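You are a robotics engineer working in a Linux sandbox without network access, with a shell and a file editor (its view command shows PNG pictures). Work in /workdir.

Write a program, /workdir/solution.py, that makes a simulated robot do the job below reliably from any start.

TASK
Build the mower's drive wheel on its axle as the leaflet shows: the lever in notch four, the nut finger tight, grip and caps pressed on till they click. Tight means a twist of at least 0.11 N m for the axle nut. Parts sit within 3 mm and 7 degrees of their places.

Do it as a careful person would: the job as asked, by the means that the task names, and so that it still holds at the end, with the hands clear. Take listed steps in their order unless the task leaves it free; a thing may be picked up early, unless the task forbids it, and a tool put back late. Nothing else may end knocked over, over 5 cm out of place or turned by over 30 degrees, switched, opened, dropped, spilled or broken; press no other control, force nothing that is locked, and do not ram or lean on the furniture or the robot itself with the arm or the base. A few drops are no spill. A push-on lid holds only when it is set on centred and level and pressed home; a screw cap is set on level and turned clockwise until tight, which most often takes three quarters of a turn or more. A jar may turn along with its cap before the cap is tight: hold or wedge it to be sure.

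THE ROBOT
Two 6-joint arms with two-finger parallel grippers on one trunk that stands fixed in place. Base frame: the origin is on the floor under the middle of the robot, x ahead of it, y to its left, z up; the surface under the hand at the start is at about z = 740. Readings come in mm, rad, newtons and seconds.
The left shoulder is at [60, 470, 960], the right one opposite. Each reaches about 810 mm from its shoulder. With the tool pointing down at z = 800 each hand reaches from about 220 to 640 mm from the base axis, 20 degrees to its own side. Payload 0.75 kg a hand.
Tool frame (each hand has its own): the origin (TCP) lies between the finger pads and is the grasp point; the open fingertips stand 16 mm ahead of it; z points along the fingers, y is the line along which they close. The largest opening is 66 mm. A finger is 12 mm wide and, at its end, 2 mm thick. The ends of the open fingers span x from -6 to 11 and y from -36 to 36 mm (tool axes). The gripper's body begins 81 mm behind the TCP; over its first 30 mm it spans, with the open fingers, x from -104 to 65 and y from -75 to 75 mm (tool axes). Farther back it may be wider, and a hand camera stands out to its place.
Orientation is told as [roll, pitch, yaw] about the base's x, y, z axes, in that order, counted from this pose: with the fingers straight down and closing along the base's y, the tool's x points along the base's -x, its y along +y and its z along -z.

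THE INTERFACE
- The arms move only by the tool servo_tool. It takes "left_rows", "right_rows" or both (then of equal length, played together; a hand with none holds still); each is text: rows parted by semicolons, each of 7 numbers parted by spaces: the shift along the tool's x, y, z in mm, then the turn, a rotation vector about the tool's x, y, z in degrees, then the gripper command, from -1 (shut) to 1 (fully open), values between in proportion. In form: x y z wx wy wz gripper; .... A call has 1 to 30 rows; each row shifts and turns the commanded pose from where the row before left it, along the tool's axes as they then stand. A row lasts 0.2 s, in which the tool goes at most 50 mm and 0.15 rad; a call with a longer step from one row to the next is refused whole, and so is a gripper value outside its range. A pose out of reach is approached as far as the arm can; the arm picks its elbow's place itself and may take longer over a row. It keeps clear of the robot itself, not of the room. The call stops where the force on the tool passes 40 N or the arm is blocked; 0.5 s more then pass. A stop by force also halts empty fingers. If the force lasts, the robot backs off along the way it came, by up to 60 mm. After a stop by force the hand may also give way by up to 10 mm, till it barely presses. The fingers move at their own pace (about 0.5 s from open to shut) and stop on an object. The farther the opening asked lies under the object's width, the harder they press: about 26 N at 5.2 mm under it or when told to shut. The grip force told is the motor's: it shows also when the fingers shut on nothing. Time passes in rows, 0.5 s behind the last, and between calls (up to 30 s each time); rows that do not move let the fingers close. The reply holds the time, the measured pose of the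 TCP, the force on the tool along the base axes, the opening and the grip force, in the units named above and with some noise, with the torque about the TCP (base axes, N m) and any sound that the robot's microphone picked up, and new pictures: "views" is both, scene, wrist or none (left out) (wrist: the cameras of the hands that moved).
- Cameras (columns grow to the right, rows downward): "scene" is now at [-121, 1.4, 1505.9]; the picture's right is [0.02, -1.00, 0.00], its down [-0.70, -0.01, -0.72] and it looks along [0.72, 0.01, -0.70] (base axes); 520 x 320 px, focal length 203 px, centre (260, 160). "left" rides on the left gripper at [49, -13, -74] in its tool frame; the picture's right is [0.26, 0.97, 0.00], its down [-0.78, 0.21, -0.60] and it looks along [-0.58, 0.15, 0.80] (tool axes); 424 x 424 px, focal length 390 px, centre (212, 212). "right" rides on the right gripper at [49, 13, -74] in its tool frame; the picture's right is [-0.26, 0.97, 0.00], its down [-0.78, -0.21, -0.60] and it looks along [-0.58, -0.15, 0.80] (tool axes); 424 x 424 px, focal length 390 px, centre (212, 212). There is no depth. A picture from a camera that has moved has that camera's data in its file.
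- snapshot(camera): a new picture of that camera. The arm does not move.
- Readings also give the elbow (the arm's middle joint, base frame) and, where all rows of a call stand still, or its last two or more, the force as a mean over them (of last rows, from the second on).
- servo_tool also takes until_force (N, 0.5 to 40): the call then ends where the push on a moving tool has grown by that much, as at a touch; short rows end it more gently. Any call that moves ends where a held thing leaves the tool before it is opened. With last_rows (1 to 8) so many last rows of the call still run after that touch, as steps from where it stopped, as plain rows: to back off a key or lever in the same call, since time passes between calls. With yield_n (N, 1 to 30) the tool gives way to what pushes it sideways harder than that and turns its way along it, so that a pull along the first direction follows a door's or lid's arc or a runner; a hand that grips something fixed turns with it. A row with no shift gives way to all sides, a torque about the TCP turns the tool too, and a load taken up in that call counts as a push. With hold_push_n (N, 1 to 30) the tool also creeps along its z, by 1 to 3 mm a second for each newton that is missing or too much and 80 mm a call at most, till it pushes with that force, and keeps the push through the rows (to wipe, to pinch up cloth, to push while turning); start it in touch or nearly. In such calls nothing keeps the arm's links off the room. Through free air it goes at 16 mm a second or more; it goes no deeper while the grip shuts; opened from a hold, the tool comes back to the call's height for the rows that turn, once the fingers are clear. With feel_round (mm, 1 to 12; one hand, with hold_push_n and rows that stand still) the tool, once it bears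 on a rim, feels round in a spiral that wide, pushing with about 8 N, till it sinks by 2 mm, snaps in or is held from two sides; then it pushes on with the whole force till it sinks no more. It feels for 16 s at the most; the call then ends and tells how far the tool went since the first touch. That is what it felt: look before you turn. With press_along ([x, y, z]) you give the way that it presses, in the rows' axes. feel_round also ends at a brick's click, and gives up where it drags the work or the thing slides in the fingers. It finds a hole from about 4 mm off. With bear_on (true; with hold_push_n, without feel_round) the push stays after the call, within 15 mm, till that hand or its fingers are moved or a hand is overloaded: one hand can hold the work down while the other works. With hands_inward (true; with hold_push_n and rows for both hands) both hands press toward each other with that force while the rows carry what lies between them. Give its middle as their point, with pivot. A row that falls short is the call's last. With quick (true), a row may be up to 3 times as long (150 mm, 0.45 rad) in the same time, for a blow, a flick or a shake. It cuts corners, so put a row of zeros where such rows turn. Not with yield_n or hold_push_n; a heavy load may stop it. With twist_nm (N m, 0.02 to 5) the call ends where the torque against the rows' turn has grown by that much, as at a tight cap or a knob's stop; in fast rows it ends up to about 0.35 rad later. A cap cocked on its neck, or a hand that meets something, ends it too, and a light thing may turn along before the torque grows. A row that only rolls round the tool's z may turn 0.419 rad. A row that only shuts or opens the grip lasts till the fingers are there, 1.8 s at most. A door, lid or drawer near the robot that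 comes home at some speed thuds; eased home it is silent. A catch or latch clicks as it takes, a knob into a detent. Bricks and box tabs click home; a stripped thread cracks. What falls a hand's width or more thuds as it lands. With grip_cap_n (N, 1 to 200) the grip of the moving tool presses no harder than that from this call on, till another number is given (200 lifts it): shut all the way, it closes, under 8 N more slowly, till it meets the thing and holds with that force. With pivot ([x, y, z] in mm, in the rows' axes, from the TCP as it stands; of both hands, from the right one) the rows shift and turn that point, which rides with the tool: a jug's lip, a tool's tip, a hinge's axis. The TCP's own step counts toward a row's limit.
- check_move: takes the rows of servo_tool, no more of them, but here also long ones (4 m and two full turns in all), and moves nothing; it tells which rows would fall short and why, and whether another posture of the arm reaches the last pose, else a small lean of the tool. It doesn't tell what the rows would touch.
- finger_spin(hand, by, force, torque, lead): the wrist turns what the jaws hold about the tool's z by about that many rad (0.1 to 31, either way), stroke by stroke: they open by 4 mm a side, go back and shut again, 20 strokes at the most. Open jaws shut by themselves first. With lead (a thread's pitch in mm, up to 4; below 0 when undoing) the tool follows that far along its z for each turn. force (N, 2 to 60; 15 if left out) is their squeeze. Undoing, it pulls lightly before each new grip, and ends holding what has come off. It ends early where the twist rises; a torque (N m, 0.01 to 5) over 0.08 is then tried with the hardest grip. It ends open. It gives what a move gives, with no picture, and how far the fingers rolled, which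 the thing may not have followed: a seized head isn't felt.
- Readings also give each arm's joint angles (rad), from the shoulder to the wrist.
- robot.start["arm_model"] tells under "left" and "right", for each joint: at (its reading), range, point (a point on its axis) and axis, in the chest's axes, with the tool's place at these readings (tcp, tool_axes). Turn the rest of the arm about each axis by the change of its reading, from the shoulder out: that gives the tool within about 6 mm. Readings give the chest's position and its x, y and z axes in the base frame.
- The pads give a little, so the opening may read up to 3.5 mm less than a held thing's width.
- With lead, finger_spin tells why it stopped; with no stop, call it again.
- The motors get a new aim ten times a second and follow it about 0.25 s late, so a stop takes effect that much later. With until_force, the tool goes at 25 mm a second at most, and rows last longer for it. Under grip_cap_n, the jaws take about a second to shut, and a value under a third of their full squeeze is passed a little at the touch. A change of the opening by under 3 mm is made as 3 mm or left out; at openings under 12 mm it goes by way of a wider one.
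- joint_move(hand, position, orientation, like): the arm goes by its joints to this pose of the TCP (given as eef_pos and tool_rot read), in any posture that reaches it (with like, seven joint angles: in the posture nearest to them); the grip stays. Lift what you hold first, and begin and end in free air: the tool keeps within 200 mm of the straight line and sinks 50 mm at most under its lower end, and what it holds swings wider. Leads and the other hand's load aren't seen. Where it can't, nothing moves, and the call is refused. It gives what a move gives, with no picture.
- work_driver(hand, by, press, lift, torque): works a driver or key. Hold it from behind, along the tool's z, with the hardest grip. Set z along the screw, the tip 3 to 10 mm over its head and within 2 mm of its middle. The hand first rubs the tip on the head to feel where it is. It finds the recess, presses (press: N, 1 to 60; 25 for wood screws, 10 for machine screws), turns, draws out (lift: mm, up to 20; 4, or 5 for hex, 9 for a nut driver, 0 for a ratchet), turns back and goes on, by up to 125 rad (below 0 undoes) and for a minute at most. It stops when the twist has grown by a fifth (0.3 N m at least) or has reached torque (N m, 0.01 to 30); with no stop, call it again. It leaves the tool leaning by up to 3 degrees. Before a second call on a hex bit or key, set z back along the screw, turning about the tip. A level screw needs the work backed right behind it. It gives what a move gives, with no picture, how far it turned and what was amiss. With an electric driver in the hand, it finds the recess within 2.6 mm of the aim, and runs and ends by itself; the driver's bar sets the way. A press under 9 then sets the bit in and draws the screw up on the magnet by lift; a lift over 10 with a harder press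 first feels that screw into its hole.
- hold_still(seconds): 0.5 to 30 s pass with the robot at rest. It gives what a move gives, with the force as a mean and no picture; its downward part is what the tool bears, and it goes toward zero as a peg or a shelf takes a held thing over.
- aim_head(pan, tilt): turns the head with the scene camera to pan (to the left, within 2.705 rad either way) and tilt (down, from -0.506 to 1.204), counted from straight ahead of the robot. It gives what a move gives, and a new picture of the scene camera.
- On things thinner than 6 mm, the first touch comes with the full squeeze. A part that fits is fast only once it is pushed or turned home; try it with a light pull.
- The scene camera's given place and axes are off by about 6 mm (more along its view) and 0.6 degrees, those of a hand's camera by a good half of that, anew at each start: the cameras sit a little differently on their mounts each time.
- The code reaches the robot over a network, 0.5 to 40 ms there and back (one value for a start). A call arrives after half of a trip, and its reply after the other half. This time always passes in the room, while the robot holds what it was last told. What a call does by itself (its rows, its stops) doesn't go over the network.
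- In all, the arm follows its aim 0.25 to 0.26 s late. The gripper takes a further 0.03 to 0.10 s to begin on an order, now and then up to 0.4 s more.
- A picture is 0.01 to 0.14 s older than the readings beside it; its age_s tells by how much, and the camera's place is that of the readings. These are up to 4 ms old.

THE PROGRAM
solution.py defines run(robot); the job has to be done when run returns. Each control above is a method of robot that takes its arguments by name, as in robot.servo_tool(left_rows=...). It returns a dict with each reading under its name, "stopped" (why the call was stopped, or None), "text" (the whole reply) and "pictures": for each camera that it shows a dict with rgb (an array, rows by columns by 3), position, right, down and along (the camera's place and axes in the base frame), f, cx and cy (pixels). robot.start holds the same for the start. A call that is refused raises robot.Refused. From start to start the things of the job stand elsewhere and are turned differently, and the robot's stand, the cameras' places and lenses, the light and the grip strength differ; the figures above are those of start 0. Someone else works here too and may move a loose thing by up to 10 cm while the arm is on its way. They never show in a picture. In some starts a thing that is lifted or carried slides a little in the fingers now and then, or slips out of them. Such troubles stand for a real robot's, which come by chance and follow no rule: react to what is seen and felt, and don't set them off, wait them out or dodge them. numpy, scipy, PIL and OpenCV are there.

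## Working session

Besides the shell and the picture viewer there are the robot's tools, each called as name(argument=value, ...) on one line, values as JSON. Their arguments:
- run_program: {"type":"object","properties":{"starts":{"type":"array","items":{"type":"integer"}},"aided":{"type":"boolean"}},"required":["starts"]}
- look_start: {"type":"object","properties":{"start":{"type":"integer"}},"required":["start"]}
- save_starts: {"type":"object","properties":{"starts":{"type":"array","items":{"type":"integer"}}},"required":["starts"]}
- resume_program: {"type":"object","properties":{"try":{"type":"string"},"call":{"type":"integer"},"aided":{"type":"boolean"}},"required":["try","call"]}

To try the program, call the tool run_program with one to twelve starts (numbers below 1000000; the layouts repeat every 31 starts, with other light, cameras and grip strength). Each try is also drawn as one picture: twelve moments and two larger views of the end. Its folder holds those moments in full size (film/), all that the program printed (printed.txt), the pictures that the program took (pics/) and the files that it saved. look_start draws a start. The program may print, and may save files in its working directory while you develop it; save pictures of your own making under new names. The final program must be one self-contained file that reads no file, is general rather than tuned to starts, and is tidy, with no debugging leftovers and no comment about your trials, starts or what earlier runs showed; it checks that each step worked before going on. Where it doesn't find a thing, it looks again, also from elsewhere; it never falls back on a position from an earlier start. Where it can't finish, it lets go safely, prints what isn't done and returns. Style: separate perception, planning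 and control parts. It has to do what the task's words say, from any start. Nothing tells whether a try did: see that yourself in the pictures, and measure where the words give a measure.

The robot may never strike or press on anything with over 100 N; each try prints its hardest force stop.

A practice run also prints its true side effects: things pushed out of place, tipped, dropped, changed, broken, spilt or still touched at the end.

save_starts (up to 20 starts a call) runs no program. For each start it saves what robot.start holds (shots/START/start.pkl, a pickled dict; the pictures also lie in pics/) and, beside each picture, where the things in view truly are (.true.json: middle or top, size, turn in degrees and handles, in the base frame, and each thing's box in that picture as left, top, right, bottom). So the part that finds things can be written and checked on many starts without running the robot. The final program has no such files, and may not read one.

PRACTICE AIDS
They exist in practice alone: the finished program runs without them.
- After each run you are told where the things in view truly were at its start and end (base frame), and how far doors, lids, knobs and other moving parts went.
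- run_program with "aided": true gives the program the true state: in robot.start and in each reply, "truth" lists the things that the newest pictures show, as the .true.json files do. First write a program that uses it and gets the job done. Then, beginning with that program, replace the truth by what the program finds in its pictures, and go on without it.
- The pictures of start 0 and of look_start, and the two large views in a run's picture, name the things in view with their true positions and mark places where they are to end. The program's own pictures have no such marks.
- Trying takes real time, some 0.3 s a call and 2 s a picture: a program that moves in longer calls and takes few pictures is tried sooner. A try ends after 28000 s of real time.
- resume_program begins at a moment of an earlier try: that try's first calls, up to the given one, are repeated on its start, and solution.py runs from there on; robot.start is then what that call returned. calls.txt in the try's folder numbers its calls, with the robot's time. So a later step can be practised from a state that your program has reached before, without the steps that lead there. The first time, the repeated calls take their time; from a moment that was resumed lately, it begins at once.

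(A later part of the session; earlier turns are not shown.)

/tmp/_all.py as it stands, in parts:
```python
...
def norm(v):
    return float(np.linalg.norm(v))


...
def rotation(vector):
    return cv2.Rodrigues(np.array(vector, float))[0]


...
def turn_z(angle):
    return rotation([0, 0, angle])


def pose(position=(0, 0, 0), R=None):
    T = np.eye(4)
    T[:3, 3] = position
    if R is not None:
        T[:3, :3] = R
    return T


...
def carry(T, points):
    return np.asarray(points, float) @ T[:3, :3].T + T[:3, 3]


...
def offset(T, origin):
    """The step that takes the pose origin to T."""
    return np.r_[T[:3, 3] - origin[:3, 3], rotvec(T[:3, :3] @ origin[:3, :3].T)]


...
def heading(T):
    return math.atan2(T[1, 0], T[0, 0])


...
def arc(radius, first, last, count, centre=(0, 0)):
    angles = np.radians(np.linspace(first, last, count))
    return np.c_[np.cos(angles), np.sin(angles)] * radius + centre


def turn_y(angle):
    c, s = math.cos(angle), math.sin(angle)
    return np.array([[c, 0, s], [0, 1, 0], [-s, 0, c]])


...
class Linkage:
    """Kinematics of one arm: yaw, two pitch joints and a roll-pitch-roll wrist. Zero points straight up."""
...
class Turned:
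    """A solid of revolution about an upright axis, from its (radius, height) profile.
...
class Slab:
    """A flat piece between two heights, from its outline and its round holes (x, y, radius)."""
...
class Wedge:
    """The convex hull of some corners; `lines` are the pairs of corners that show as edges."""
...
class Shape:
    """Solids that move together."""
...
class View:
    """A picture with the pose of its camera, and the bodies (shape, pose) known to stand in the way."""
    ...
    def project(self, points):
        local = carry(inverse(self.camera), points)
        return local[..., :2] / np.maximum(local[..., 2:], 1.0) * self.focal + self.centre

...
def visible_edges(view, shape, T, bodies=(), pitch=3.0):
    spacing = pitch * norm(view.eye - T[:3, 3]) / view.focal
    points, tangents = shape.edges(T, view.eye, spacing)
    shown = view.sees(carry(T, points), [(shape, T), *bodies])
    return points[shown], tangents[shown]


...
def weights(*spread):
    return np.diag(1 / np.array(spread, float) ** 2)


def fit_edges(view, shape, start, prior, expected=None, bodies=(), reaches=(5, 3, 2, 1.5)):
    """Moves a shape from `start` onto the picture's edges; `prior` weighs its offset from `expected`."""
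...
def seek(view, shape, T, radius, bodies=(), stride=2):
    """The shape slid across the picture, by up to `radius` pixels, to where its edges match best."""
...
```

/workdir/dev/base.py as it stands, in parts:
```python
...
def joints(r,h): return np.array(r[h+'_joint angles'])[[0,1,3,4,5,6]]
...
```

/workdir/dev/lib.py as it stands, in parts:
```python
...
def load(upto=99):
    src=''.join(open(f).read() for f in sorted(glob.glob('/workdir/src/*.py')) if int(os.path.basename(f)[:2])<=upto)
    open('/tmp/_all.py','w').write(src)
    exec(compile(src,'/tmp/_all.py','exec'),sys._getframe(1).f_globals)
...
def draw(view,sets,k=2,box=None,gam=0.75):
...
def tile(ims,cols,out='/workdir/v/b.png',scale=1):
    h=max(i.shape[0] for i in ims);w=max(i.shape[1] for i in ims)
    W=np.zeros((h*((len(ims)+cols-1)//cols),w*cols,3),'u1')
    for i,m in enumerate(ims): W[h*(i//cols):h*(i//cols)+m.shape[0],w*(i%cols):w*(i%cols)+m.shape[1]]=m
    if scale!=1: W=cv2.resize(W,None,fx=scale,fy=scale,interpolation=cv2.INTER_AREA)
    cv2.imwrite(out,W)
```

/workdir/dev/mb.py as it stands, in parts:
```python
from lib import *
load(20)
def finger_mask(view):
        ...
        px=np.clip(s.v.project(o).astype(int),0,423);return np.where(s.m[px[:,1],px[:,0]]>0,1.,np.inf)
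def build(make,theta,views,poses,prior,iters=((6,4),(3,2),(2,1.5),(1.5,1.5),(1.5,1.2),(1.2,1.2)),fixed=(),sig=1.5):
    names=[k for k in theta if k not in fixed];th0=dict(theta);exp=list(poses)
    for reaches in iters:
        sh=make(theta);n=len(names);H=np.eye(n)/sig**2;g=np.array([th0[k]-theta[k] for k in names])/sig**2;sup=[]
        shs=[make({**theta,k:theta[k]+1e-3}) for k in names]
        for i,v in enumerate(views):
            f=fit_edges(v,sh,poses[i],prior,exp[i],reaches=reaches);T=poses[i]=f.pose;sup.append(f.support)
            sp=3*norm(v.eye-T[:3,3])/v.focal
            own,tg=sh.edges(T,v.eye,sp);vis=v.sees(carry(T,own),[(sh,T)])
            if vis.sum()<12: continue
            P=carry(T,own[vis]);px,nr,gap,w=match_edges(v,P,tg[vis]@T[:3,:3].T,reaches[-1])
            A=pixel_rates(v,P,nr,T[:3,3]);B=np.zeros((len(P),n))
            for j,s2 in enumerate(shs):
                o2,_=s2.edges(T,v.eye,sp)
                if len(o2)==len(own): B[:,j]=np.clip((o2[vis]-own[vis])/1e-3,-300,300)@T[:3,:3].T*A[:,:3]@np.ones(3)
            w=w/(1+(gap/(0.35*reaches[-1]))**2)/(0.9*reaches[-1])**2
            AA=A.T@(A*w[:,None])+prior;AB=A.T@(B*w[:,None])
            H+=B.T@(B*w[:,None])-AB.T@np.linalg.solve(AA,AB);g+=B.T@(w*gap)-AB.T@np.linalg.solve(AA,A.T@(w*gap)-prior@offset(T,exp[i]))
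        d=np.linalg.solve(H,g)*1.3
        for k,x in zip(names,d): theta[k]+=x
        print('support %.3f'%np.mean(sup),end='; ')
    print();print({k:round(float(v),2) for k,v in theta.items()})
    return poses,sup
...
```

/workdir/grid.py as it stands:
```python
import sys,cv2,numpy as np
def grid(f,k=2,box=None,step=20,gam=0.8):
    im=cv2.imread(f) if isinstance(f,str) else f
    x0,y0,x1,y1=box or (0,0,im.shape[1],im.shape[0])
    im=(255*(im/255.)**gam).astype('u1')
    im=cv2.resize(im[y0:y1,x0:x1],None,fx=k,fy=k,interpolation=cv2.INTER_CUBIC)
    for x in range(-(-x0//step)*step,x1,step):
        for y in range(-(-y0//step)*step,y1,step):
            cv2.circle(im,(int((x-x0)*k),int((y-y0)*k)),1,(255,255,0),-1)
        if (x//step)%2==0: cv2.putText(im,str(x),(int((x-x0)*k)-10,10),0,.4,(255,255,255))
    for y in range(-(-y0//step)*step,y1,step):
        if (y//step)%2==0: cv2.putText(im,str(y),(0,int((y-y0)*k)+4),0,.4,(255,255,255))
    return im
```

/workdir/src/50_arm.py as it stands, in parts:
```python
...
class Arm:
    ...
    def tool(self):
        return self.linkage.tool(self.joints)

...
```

```bash
cd /workdir/dev; cat > data9.py <<'E'
from lib import *
load(50)
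def mount_of(h,t,r):
    s=1 if h=='right' else -1
    R=np.array([[-0.2555*s,-0.7757,-0.577],[0.9668,-0.2053*s,-0.1522*s],[0,-0.5967,0.8025]]);u,_,v=np.linalg.svd(R)
    return pose([48.6,12.6*s,-74.3],u@v)@pose(t,rotation(np.radians(r)))
CAL={3:('right',np.array([-20,6,-7.6,-37.5,-25.3,3])/1000,mount_of('right',[1.4,-3.8,-1.0],[.18,0,-.2])),
     17:('left',np.array([-5,5,-6.6,11.3,-13.2,12])/1000,mount_of('left',[-6,1.6,7.4],[-.16,0,-.15]))}
def tagged(s,run='009'):
    h,trim,M=CAL[s];log=pickle.load(open(f'/workdir/runs/{run}_start{s}/log.pkl','rb'));out=[]
    for a,b in zip(log,log[1:]):
        if b[0]=='tag':
            v=View(a[2]['pictures'][h],b[2]@M);v.tool=b[2];v.width=b[3];v.tag=b[1];v.h=h;v.truth=a[2]['truth'];out.append(v)
    return out
if __name__=='__main__':
    from grid import grid
    ims=[]
    for s in(3,17):
        V=[v for v in tagged(s) if v.tag=='finger'];print([v.width for v in V])
        ims+=[grid(V[i].rgb[...,::-1].copy(),k=1.1,step=40,gam=.5) for i in(0,3,5,8)]
    tile(ims,4)
E
cp ../grid.py .; python3 data9.py
```

```text
[65.9, 55.0, 44.9, 35.1, 28.1, 21.8, 17.2, 12.1, 0.0, 65.9]
[66.0, 55.0, 45.0, 35.0, 28.0, 22.0, 17.0, 12.0, 0.0, 65.9]
```

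View /workdir/v/b.png

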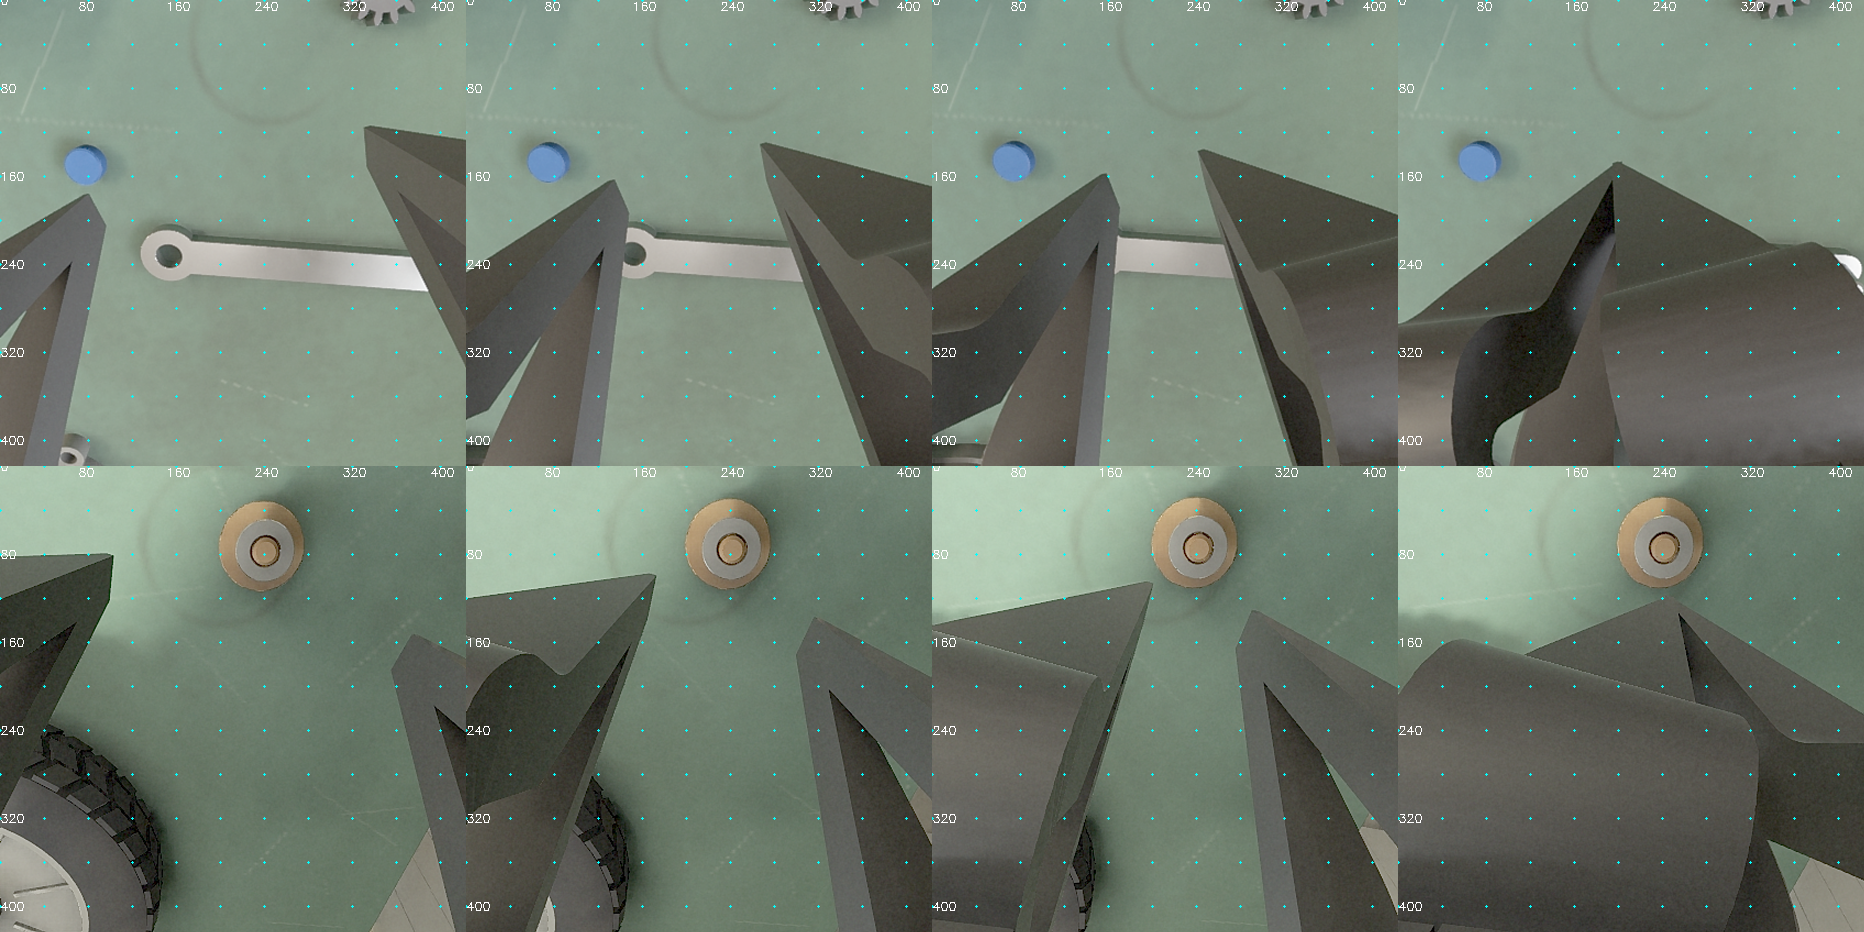

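```bash
cd /workdir/dev; python3 - <<'E'
s=open('mb.py').read()
s=s.replace("""        sh=make(theta);n=len(names)""","""        n=len(names)""").replace("""        shs=[make({**theta,k:theta[k]+1e-3}) for k in names]
        for i,v in enumerate(views):
""","""        for i,v in enumerate(views):
            if i==0 or perview:
                ex=(v,) if perview else ()
                sh=make(theta,*ex);shs=[make({**theta,k:theta[k]+1e-3},*ex) for k in names]
""").replace("fixed=(),sig=1.5)","fixed=(),sig=1.5,perview=False)").replace("load(20)","load(50)")
open('mb.py','w').write(s)
E
cat > mbf.py <<'E'
from mb import *
from data9 import tagged
def fingers(t,v):
    S=[]
    for sg in(-1,1):
        y=v.width/2
        c=[(t['x0'],y+t['yi'],t['zt']),(t['x1'],y+t['yi'],t['zt']),(t['x0'],y+t['yi']+t['t0'],t['zt']),(t['x1'],y+t['yi']+t['t0'],t['zt']),
           (t['b0'],y+t['yb'],-40),(t['b1'],y+t['yb'],-40),(t['b0'],y+t['tb'],-40),(t['b1'],y+t['tb'],-40)]
        S.append(Wedge(np.array(c)*[1,sg,1],[(0,1),(0,4),(1,5),(3,7),(1,3)]))
    return Shape(*S)
V=[v for s in(3,17) for v in tagged(s) if v.tag=='finger' and v.width>30]
t=dict(x0=-2,x1=7,yi=0,zt=16,t0=1,b0=-20,b1=20,yb=1,tb=16)
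Ts=[v.tool for v in V]
build(fingers,t,V,Ts,weights(.3,.3,.3,.003,.003,.003),iters=((16,12),(12,10),(10,8),(8,6),(6,4),(4,3),(3,2),(2,2),(2,2)),perview=True,sig=4)
print([offset(T,v.tool)[:3]@v.tool[:3,:3] for T,v in zip(Ts,V)][::2])
V=[v for s in(3,17) for v in tagged(s) if v.tag=='finger'];V=[V[i] for i in(0,3,5,7,10,13,15,17)]
tile([draw(v,[carry(v.tool,visible_edges(v,fingers(t,v),v.tool)[0])],k=1.1,gam=.5) for v in V],4)
E
python3 mbf.py
```

```text
support 0.169; support 0.317; support 0.399; support 0.494; support 0.768; support 0.794; support 0.813; support 0.819; support 0.819; 
{'x0': -1.9, 'x1': 8.16, 'yi': -0.06, 'zt': 16.36, 't0': 1.76, 'b0': -21.57, 'b1': 19.57, 'yb': 5.26, 'tb': 25.71}
[array([0.28, 0.11, 0.15]), array([0.32, 0.17, 0.05]), array([0.23, 0.09, 0.24]), array([-0.25,  0.2 , -0.18]), array([-0.25,  0.17, -0.19])]
```

View /workdir/v/b.png

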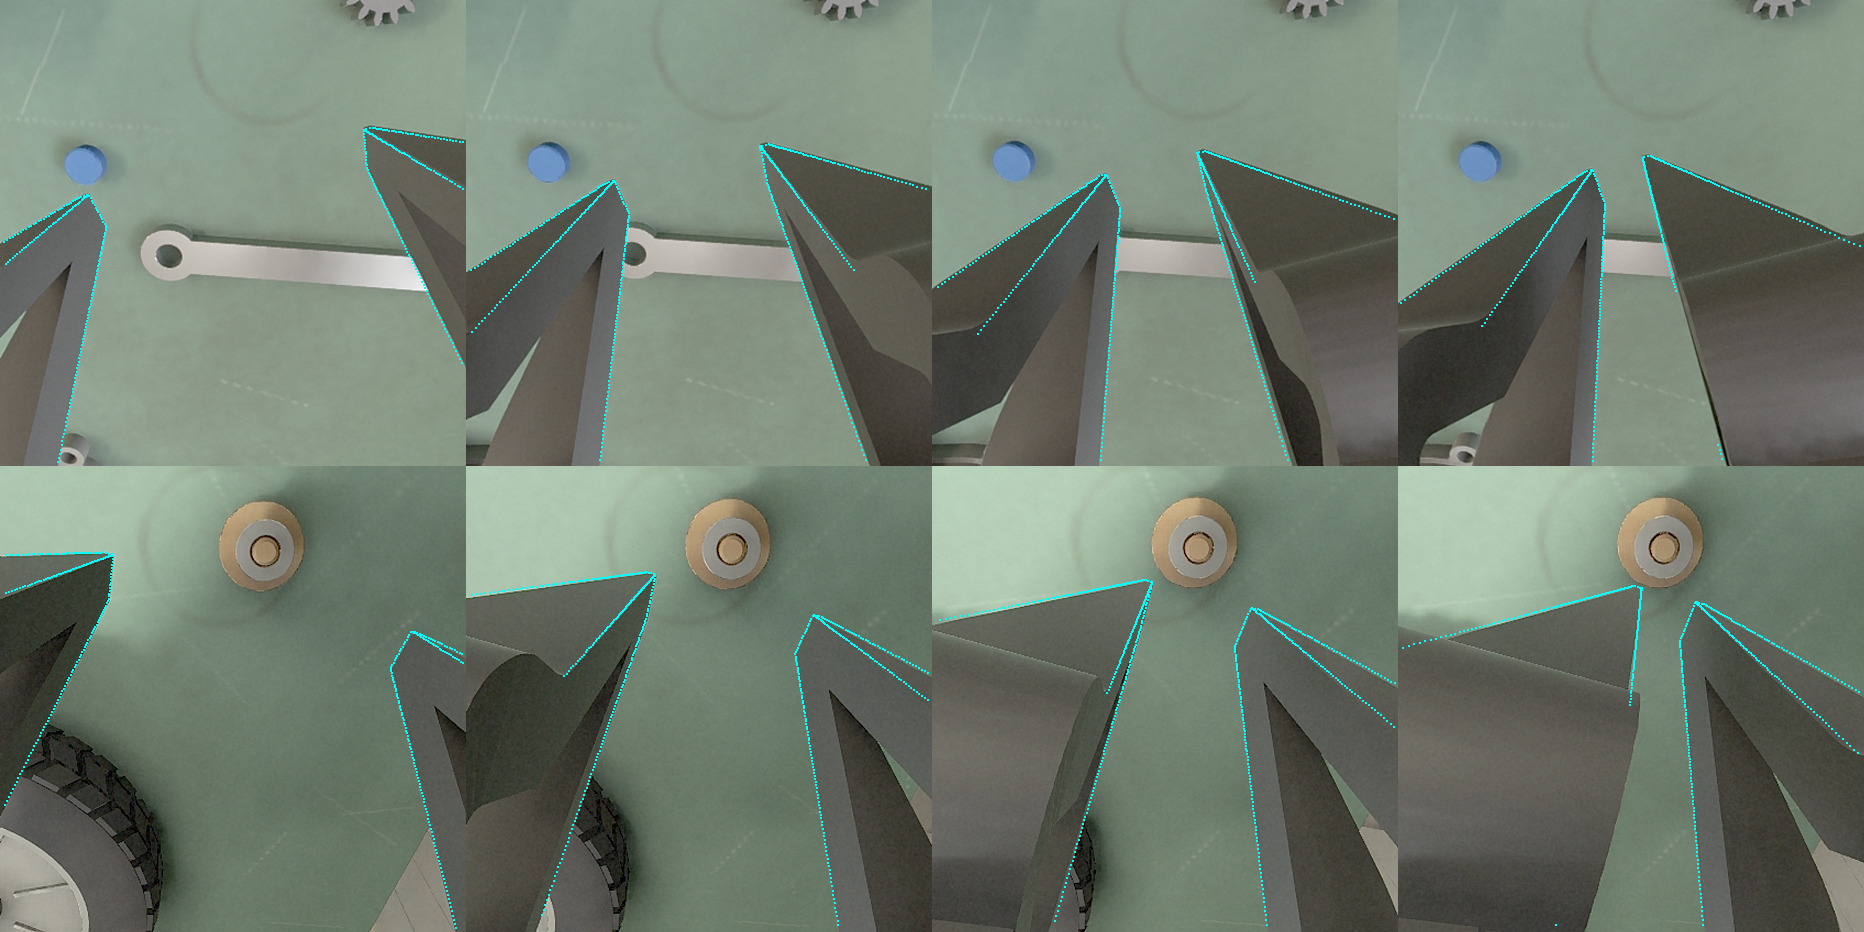

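```bash
cd /workdir/dev; cat > mbp.py <<'E'
from mb import *
from data9 import tagged,CAL
from base import pose as rpose
def fingers(width):
    S=[]
    for sg in(-1,1):
        c=[(x,sg*(width/2+y),z) for z,xs,ys in((16.3,(-1.9,8.2),(0,1.8)),(-40,(-21.6,19.6),(5.2,25.7)),(-50,(-25,23.5),(6,27)),(-62,(-25,23.5),(7,27))) for x in xs for y in ys]
        S.append(Wedge(c))
    return Shape(*S)
V=tagged(3)+tagged(17)
h,trim,M=CAL[3];log,ql=pickle.load(open('/workdir/runs/007_start3/log.pkl','rb'));st=log[0][2]
L=Linkage(st['arm_model'][h],np.array(st['chest position']))
k=0
for e in log[1:]:
    r=e[2]
    if h in r.get('pictures',{}):
        k+=1
        if k>36 and k<60:
            T=L.tool(L.joints(pose(*rpose(r,h)))+trim);v=View(r['pictures'][h],T@M);v.tool=T;v.width=66;v.truth=r['truth'];v.tag='p%d'%(k-37);V.append(v)
for v in V: v.screens=[(fingers(v.width),v.tool)]
def ring(t,top=True):
    return Turned([(t['r']-t['c'],0),(t['r'],t['c']),(t['r'],t['h']-t['c']),(t['r']-t['c'],t['h']),(t['b']+t['d'],t['h']),(t['b'],t['h']-t['d']),(t['b'],0),(t['r']-t['c'],0)],faint=(0,7))
def stand(t):
    return Shape(Turned([(t['R'],0),(t['R'],t['H']),(t['n'],t['H']),(t['n'],14),(t['p'],14),(t['p'],t['ph1']),(t['p2'],t['ph']),(0,t['ph'])],faint=(4,)),
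        Turned([(t['r'],14),(t['r'],14+t['h']),(t['b'],14+t['h']),(t['b'],14),(t['r'],14)],faint=(3,4)))
def lever(t):
    a=math.degrees(math.asin(t['w']/t['r']))
    o=np.vstack([arc(t['r'],a,360-a,17),arc(t['w'],-90,90,9,(t['e'],0))])
    return Shape(Slab(o,0,t['h'],[(0,0,t['b'])]),Turned([(t['pr'],t['h']),(t['pr'],t['ph1']),(t['pr2'],t['ph']),(0,t['ph'])],at=(t['L'],0)))
def shield(t):
    return Shape(Slab(arc(t['R'],0,360,49)[:-1],0,t['t'],[(t['hx'],0,t['hr']),(0,0,t['b'])]),Turned([(t['r'],t['t']),(t['r'],t['h']),(t['b']+t['d'],t['h']),(t['b'],t['h']-t['d']),(t['b'],0)],faint=(4,)))
def gear(t):
    o=[]
    for i in range(14):
        for r,w in((t['r0'],-t['w0']),(t['r1'],-t['w1']),(t['r'],-t['w2']),(t['r'],t['w2']),(t['r1'],t['w1']),(t['r0'],t['w0'])):
            o.append(turn_z(i*2*math.pi/14)[:2,:2]@[r,w])
    return Shape(Slab(o,0,t['h'],[(0,0,t['b'])]))
def cap(t): return Shape(Turned([(t['r']-t['c0'],0),(t['r'],t['c0']),(t['r'],t['h1']),(t['r2'],t['h']),(0,t['h'])]))
def grip(t): return Shape(Turned([(t['b'],15),(t['b'],t['d']),(t['b']+t['d'],0),(t['r']-t['c0'],0),(t['r'],t['c0']),(t['r'],t['h1']),(t['r2'],t['h']),(0,t['h'])],faint=(0,)))
def wheel(t): return Shape(Turned([(t['R']-6,0),(t['R'],6),(t['R'],t['z0']),(t['R1'],t['z1']),(t['ro'],t['z1']),(t['ro'],t['zr']),(t['ri'],t['zr']),(t['ri'],t['zw']),(t['hr'],t['zw']),(t['hr'],t['h']),(t['pr'],t['h']),(t['pr'],t['pz']),(t['b'],t['pz']),(t['b'],0)],faint=(0,1,3,4,13)))
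def bearing(t): return Shape(Turned([(t['r'],0),(t['r'],t['h']-t['c']),(t['r']-t['c'],t['h']),(t['s1'],t['h']),(t['s0'],t['h']),(t['b']+t['d'],t['h']),(t['b'],t['h']-t['d']),(t['b'],0)]))
P={'lever':(lever,dict(r=14,w=8,e=135,h=6,b=6.6,pr=4.5,pr2=3.5,ph1=25,ph=26,L=135),['p0','p1','p2','p7'],(402,-586),28,[-64.5,0,0]),
'shield':(shield,dict(R=57,t=2,hx=-42,hr=11,b=6.6,r=11,h=15,d=.7),['p3','p4','p5','p10'],(572,-351),-67,0),
'gear':(gear,dict(r0=11.3,w0=1.8,r1=14,w1=1.5,r=16,w2=.7,h=14,b=6.3),['p6','p7','p8','p21','p20'],(358,-471),-13,0),
'bushing':(lambda t:Shape(ring(t)),dict(r=10,c=.8,h=16,b=6.2,d=.8),['p9','p10','p11'],(458,-300),0,0),
'grip':(grip,dict(b=4.7,d=1,r=11,c0=1.5,h1=23,r2=7,h=28),['p12','p13','p14'],(459,-446),49,0),
'hubcap':(cap,dict(r=23,c0=.5,h1=34,r2=19.5,h=37),['p15','p16'],(594,-205),0,0),
'bronze':(stand,dict(R=17,H=3,n=8,p=5.3,p2=4.3,ph1=18,ph=19,r=12,h=3,b=6.2),['p20','p21','p22','p7','p6'],(305,-450),0,0),
'steel':(stand,dict(R=17,H=3,n=8,p=4.7,p2=3.8,ph1=17,ph=18,r=11,h=2,b=5.4),['washer'],(400,405),0,0),
'sleeve':(lambda t:Shape(ring(t)),dict(r=8.5,c=.5,h=20,b=6.6,d=.5),['sleeve'],None,0,0),
'bearing':(bearing,dict(r=14,h=9,c=.5,s1=12.2,s0=8.5,b=6.6,d=.5),['bearing'],None,0,0),
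'cap':(cap,dict(r=8.5,c0=.5,h1=7,r2=7.5,h=8),['cap','finger'],None,0,0),
'nut':(lambda t:Shape(Slab(arc(t['r'],0,300,6),0,t['h'],[(0,0,t['b'])])),dict(r=9.8,h=10,b=5.3),['nut'],(358,236),177,0),
'wheel':(wheel,dict(R=93,z0=34,R1=86,z1=40,ro=61,zr=41,ri=58,zw=33,hr=18.5,h=46,pr=14.4,pz=38,b=9),['wheel'],(588,306),0,0)}
TN={'sleeve':'spacer sleeve','bearing':'ball bearing','cap':'pinion cap'}
ims=[]
for name in sys.argv[1:]:
    mk,t,tags,xy,yaw,off=P[name];vs=[v for v in V if v.tag in tags]
    if name=='cap': vs=[v for v in vs if v.h=='right'];vs=vs[:1]+vs[-3:]
    sh=mk(t);Ts=[];print(name,len(vs))
    for v in vs:
        c=xy or min([x['centre'][:2] for x in v.truth if x['name']==TN[name]],key=lambda c:norm(v.project(np.r_[c,745.])-212))
        best=None
        for fl in((0,math.pi) if name in('lever','shield','grip') else np.arange(4)*.11 if name=='gear' else np.arange(4)*.26 if name=='nut' else (0,)):
            T=pose([*c,740],turn_z(math.radians(yaw)+fl))@pose(off)
            if name=='grip': T=T@pose([0,0,11],turn_y(math.pi/2))@pose([0,0,-14])
            T=seek(v,sh,T,30,stride=1);f=fit_edges(v,sh,T,weights(5,5,1,.01,.01,.1),reaches=(4,3,2))
            if best is None or f.support>best.support: best=f;bfl=fl
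        Ts.append(best.pose);print('  ',v.tag,round(bfl,2),round(best.support,2),best.pose[:3,3],round(math.degrees(heading(best.pose)),1))
    Ts,sup=build(mk,t,vs,Ts,weights(1,1,1,.004,.004,.03),iters=((5,4),(4,3),(3,2),(2,1.5),(1.5,1.2),(1.2,1.2)),sig=3 if name=='wheel' else 1,fixed={'lever':('r',),'shield':('R',),'wheel':('h',),'hubcap':('r',),'grip':('r',)}.get(name,()))
    sh=mk(t)
    for v,T in list(zip(vs,Ts))[-3:] if name=='wheel' else list(zip(vs,Ts))[1:3]:
        Q=carry(T,visible_edges(v,sh,T,pitch=4)[0]);px=v.project(Q);c=(px.min(0)+px.max(0))/2;r=int((px.max(0)-px.min(0)).max()/2+8)
        ims.append(draw(v,[Q],k=400/(2*r),box=(int(c[0])-r,int(c[1])-r,int(c[0])+r,int(c[1])+r)))
tile(ims,4)
E
python3 mbp.py lever shield gear bushing grip hubcap bronze steel 2>&1 | sed 's/support [0-9.]*; //g'
```

```text
lever 4
   p0 0 0.49 [ 347.62 -625.72  741.98] 26.4
   p1 0 0.42 [ 347.18 -622.08  745.23] 26.7
   p2 0 0.51 [ 349.18 -624.38  737.78] 26.6
   p7 0 0.47 [ 338.15 -621.31  745.41] 27.0

{'r': 14.0, 'w': 8.98, 'e': 135.69, 'h': 7.2, 'b': 6.39, 'pr': 4.31, 'pr2': 3.81, 'ph1': 24.94, 'ph': 25.11, 'L': 134.33}
shield 4
   p3 0 0.7 [ 582.51 -368.98  739.48] -68.3
   p4 0 0.19 [ 577.34 -360.53  745.96] -66.5
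   p5 0 0.76 [ 582.75 -368.69  738.51] -69.2
   p10 0 0.3 [ 572.58 -362.29  749.59] -66.8

{'R': 57.0, 't': 1.89, 'hx': -42.01, 'hr': 10.4, 'b': 6.59, 'r': 10.83, 'h': 14.03, 'd': -0.01}
gear 5
   p6 0.0 0.5 [ 364.13 -481.88  740.81] -15.1
   p7 0.33 0.38 [ 362.39 -479.26  743.93] 10.4
   p8 0.33 0.77 [ 366.77 -480.1   737.04] 10.6
   p20 0.33 0.52 [ 362.61 -481.13  742.87] 10.3
   p21 0.33 0.43 [ 359.83 -478.    744.3 ] 10.0

{'r0': 11.11, 'w0': 1.36, 'r1': 13.64, 'w1': 1.29, 'r': 15.34, 'w2': 0.49, 'h': 13.19, 'b': 6.05}
bushing 3
   p9 0 0.25 [ 467.31 -310.78  743.13] 0.0
   p10 0 0.26 [ 464.89 -305.89  745.83] -0.0
   p11 0 0.21 [ 459.98 -296.65  745.04] 0.0

{'r': 9.79, 'c': 0.87, 'h': 15.84, 'b': 6.28, 'd': 0.22}
grip 3
   p12 3.14 0.6 [ 474.91 -448.96  752.3 ] 46.4
   p13 3.14 0.45 [ 471.53 -445.46  756.08] -132.3
   p14 3.14 0.69 [ 476.68 -448.83  748.72] 45.2

{'b': 4.7, 'd': 1.0, 'r': 11.0, 'c0': 0.77, 'h1': 23.51, 'r2': 7.0, 'h': 27.6}
hubcap 2
   p15 0 0.28 [ 603.76 -216.02  747.43] 0.3
   p16 0 0.22 [ 607.88 -222.12  739.1 ] 0.0

{'r': 23.0, 'c0': 0.4, 'h1': 33.69, 'r2': 19.87, 'h': 36.69}
bronze 5
   p6 0 0.66 [ 311.88 -458.85  738.69] 0.1
   p7 0 0.17 [ 313.85 -450.88  740.61] 0.0
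   p20 0 0.65 [ 311.95 -458.94  740.9 ] -0.0
   p21 0 0.46 [ 310.78 -457.05  742.3 ] 0.0
   p22 0 0.72 [ 313.22 -458.26  738.1 ] -0.0

{'R': 16.86, 'H': 3.42, 'n': 7.97, 'p': 5.62, 'p2': 4.39, 'ph1': 17.37, 'ph': 18.75, 'r': 11.77, 'h': 2.63, 'b': 6.45}
steel 3
   washer 0 0.75 [404.83 405.02 739.51] -0.0
   washer 0 0.7 [404.76 405.55 740.23] 0.0
   washer 0 0.7 [404.83 404.99 740.46] 0.0

{'R': 16.88, 'H': 3.56, 'n': 7.39, 'p': 4.8, 'p2': 3.59, 'ph1': 17.63, 'ph': 18.92, 'r': 10.84, 'h': 2.3, 'b': 5.69}
```

View /workdir/v/b.png

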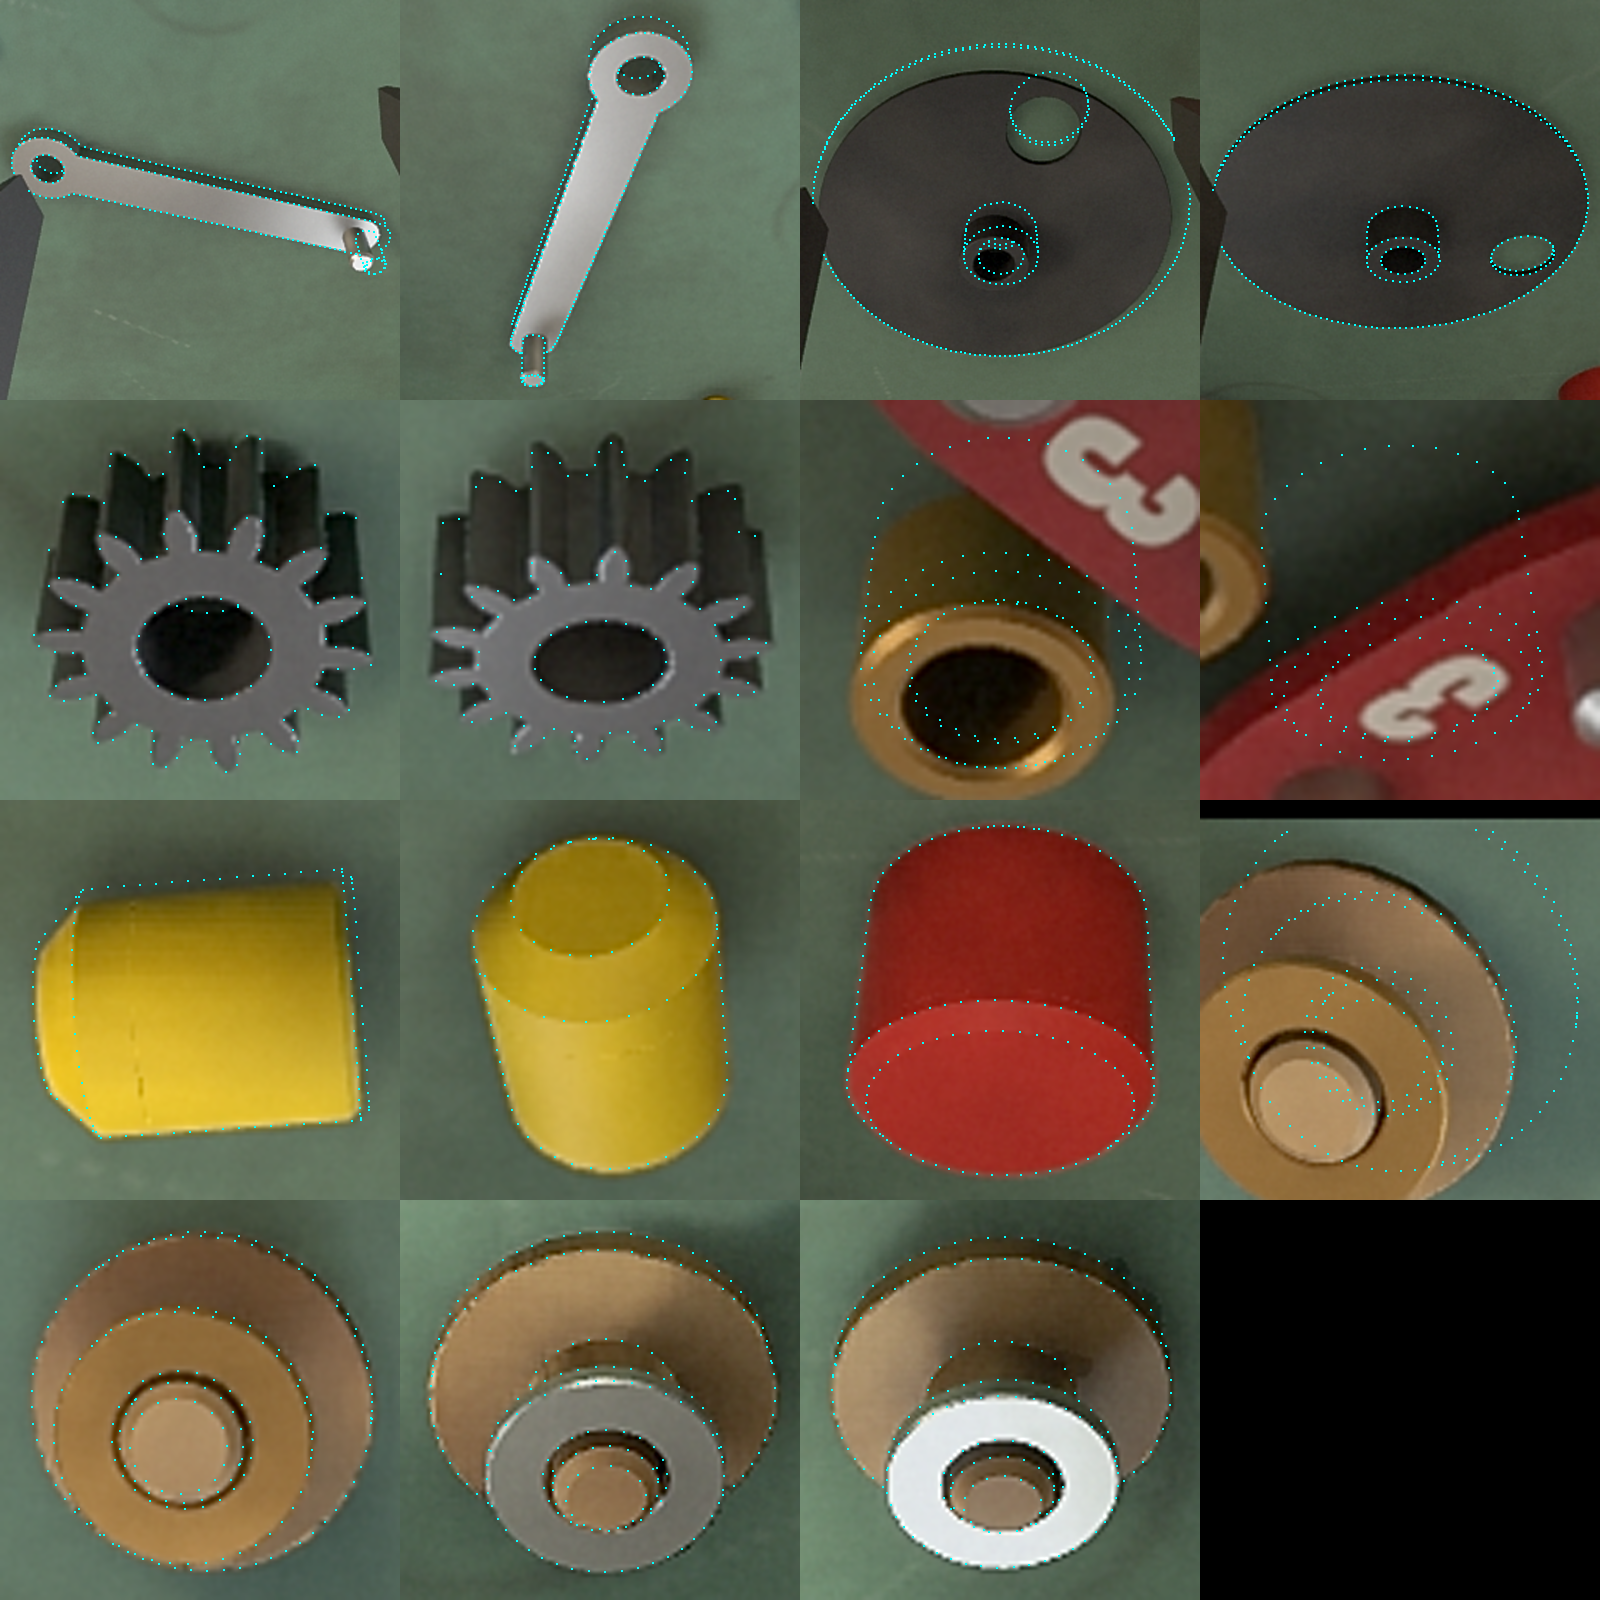

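```bash
cd /workdir && ls && wc -l src/*.py dev/*.py && cat mk.sh
```

```text
__pycache__
dev
grid.py
mk.sh
pics
runs
sheet.py
shots
solution.py
src
start0
up.py
v
   96 src/00_head.py
   54 src/05_kin.py
  146 src/10_solids.py
  166 src/20_fit.py
  130 src/50_arm.py
   14 dev/an1.py
   14 dev/an2.py
  100 dev/base.py
   21 dev/data9.py
   12 dev/devtail.py
   53 dev/err1.py
   22 dev/err2.py
   34 dev/exp1.py
   13 dev/grid.py
   27 dev/lib.py
   67 dev/mb.py
   24 dev/mb2.py
   17 dev/mbf.py
   75 dev/mbp.py
   16 dev/ortho.py
    8 dev/t1.py
   23 dev/tri.py
 1132 total
#!/bin/bash
cd /workdir; cat src/*.py > solution.py; for f in "$@"; do cat dev/$f.py >> solution.py; done; python3 -m py_compile solution.py
```

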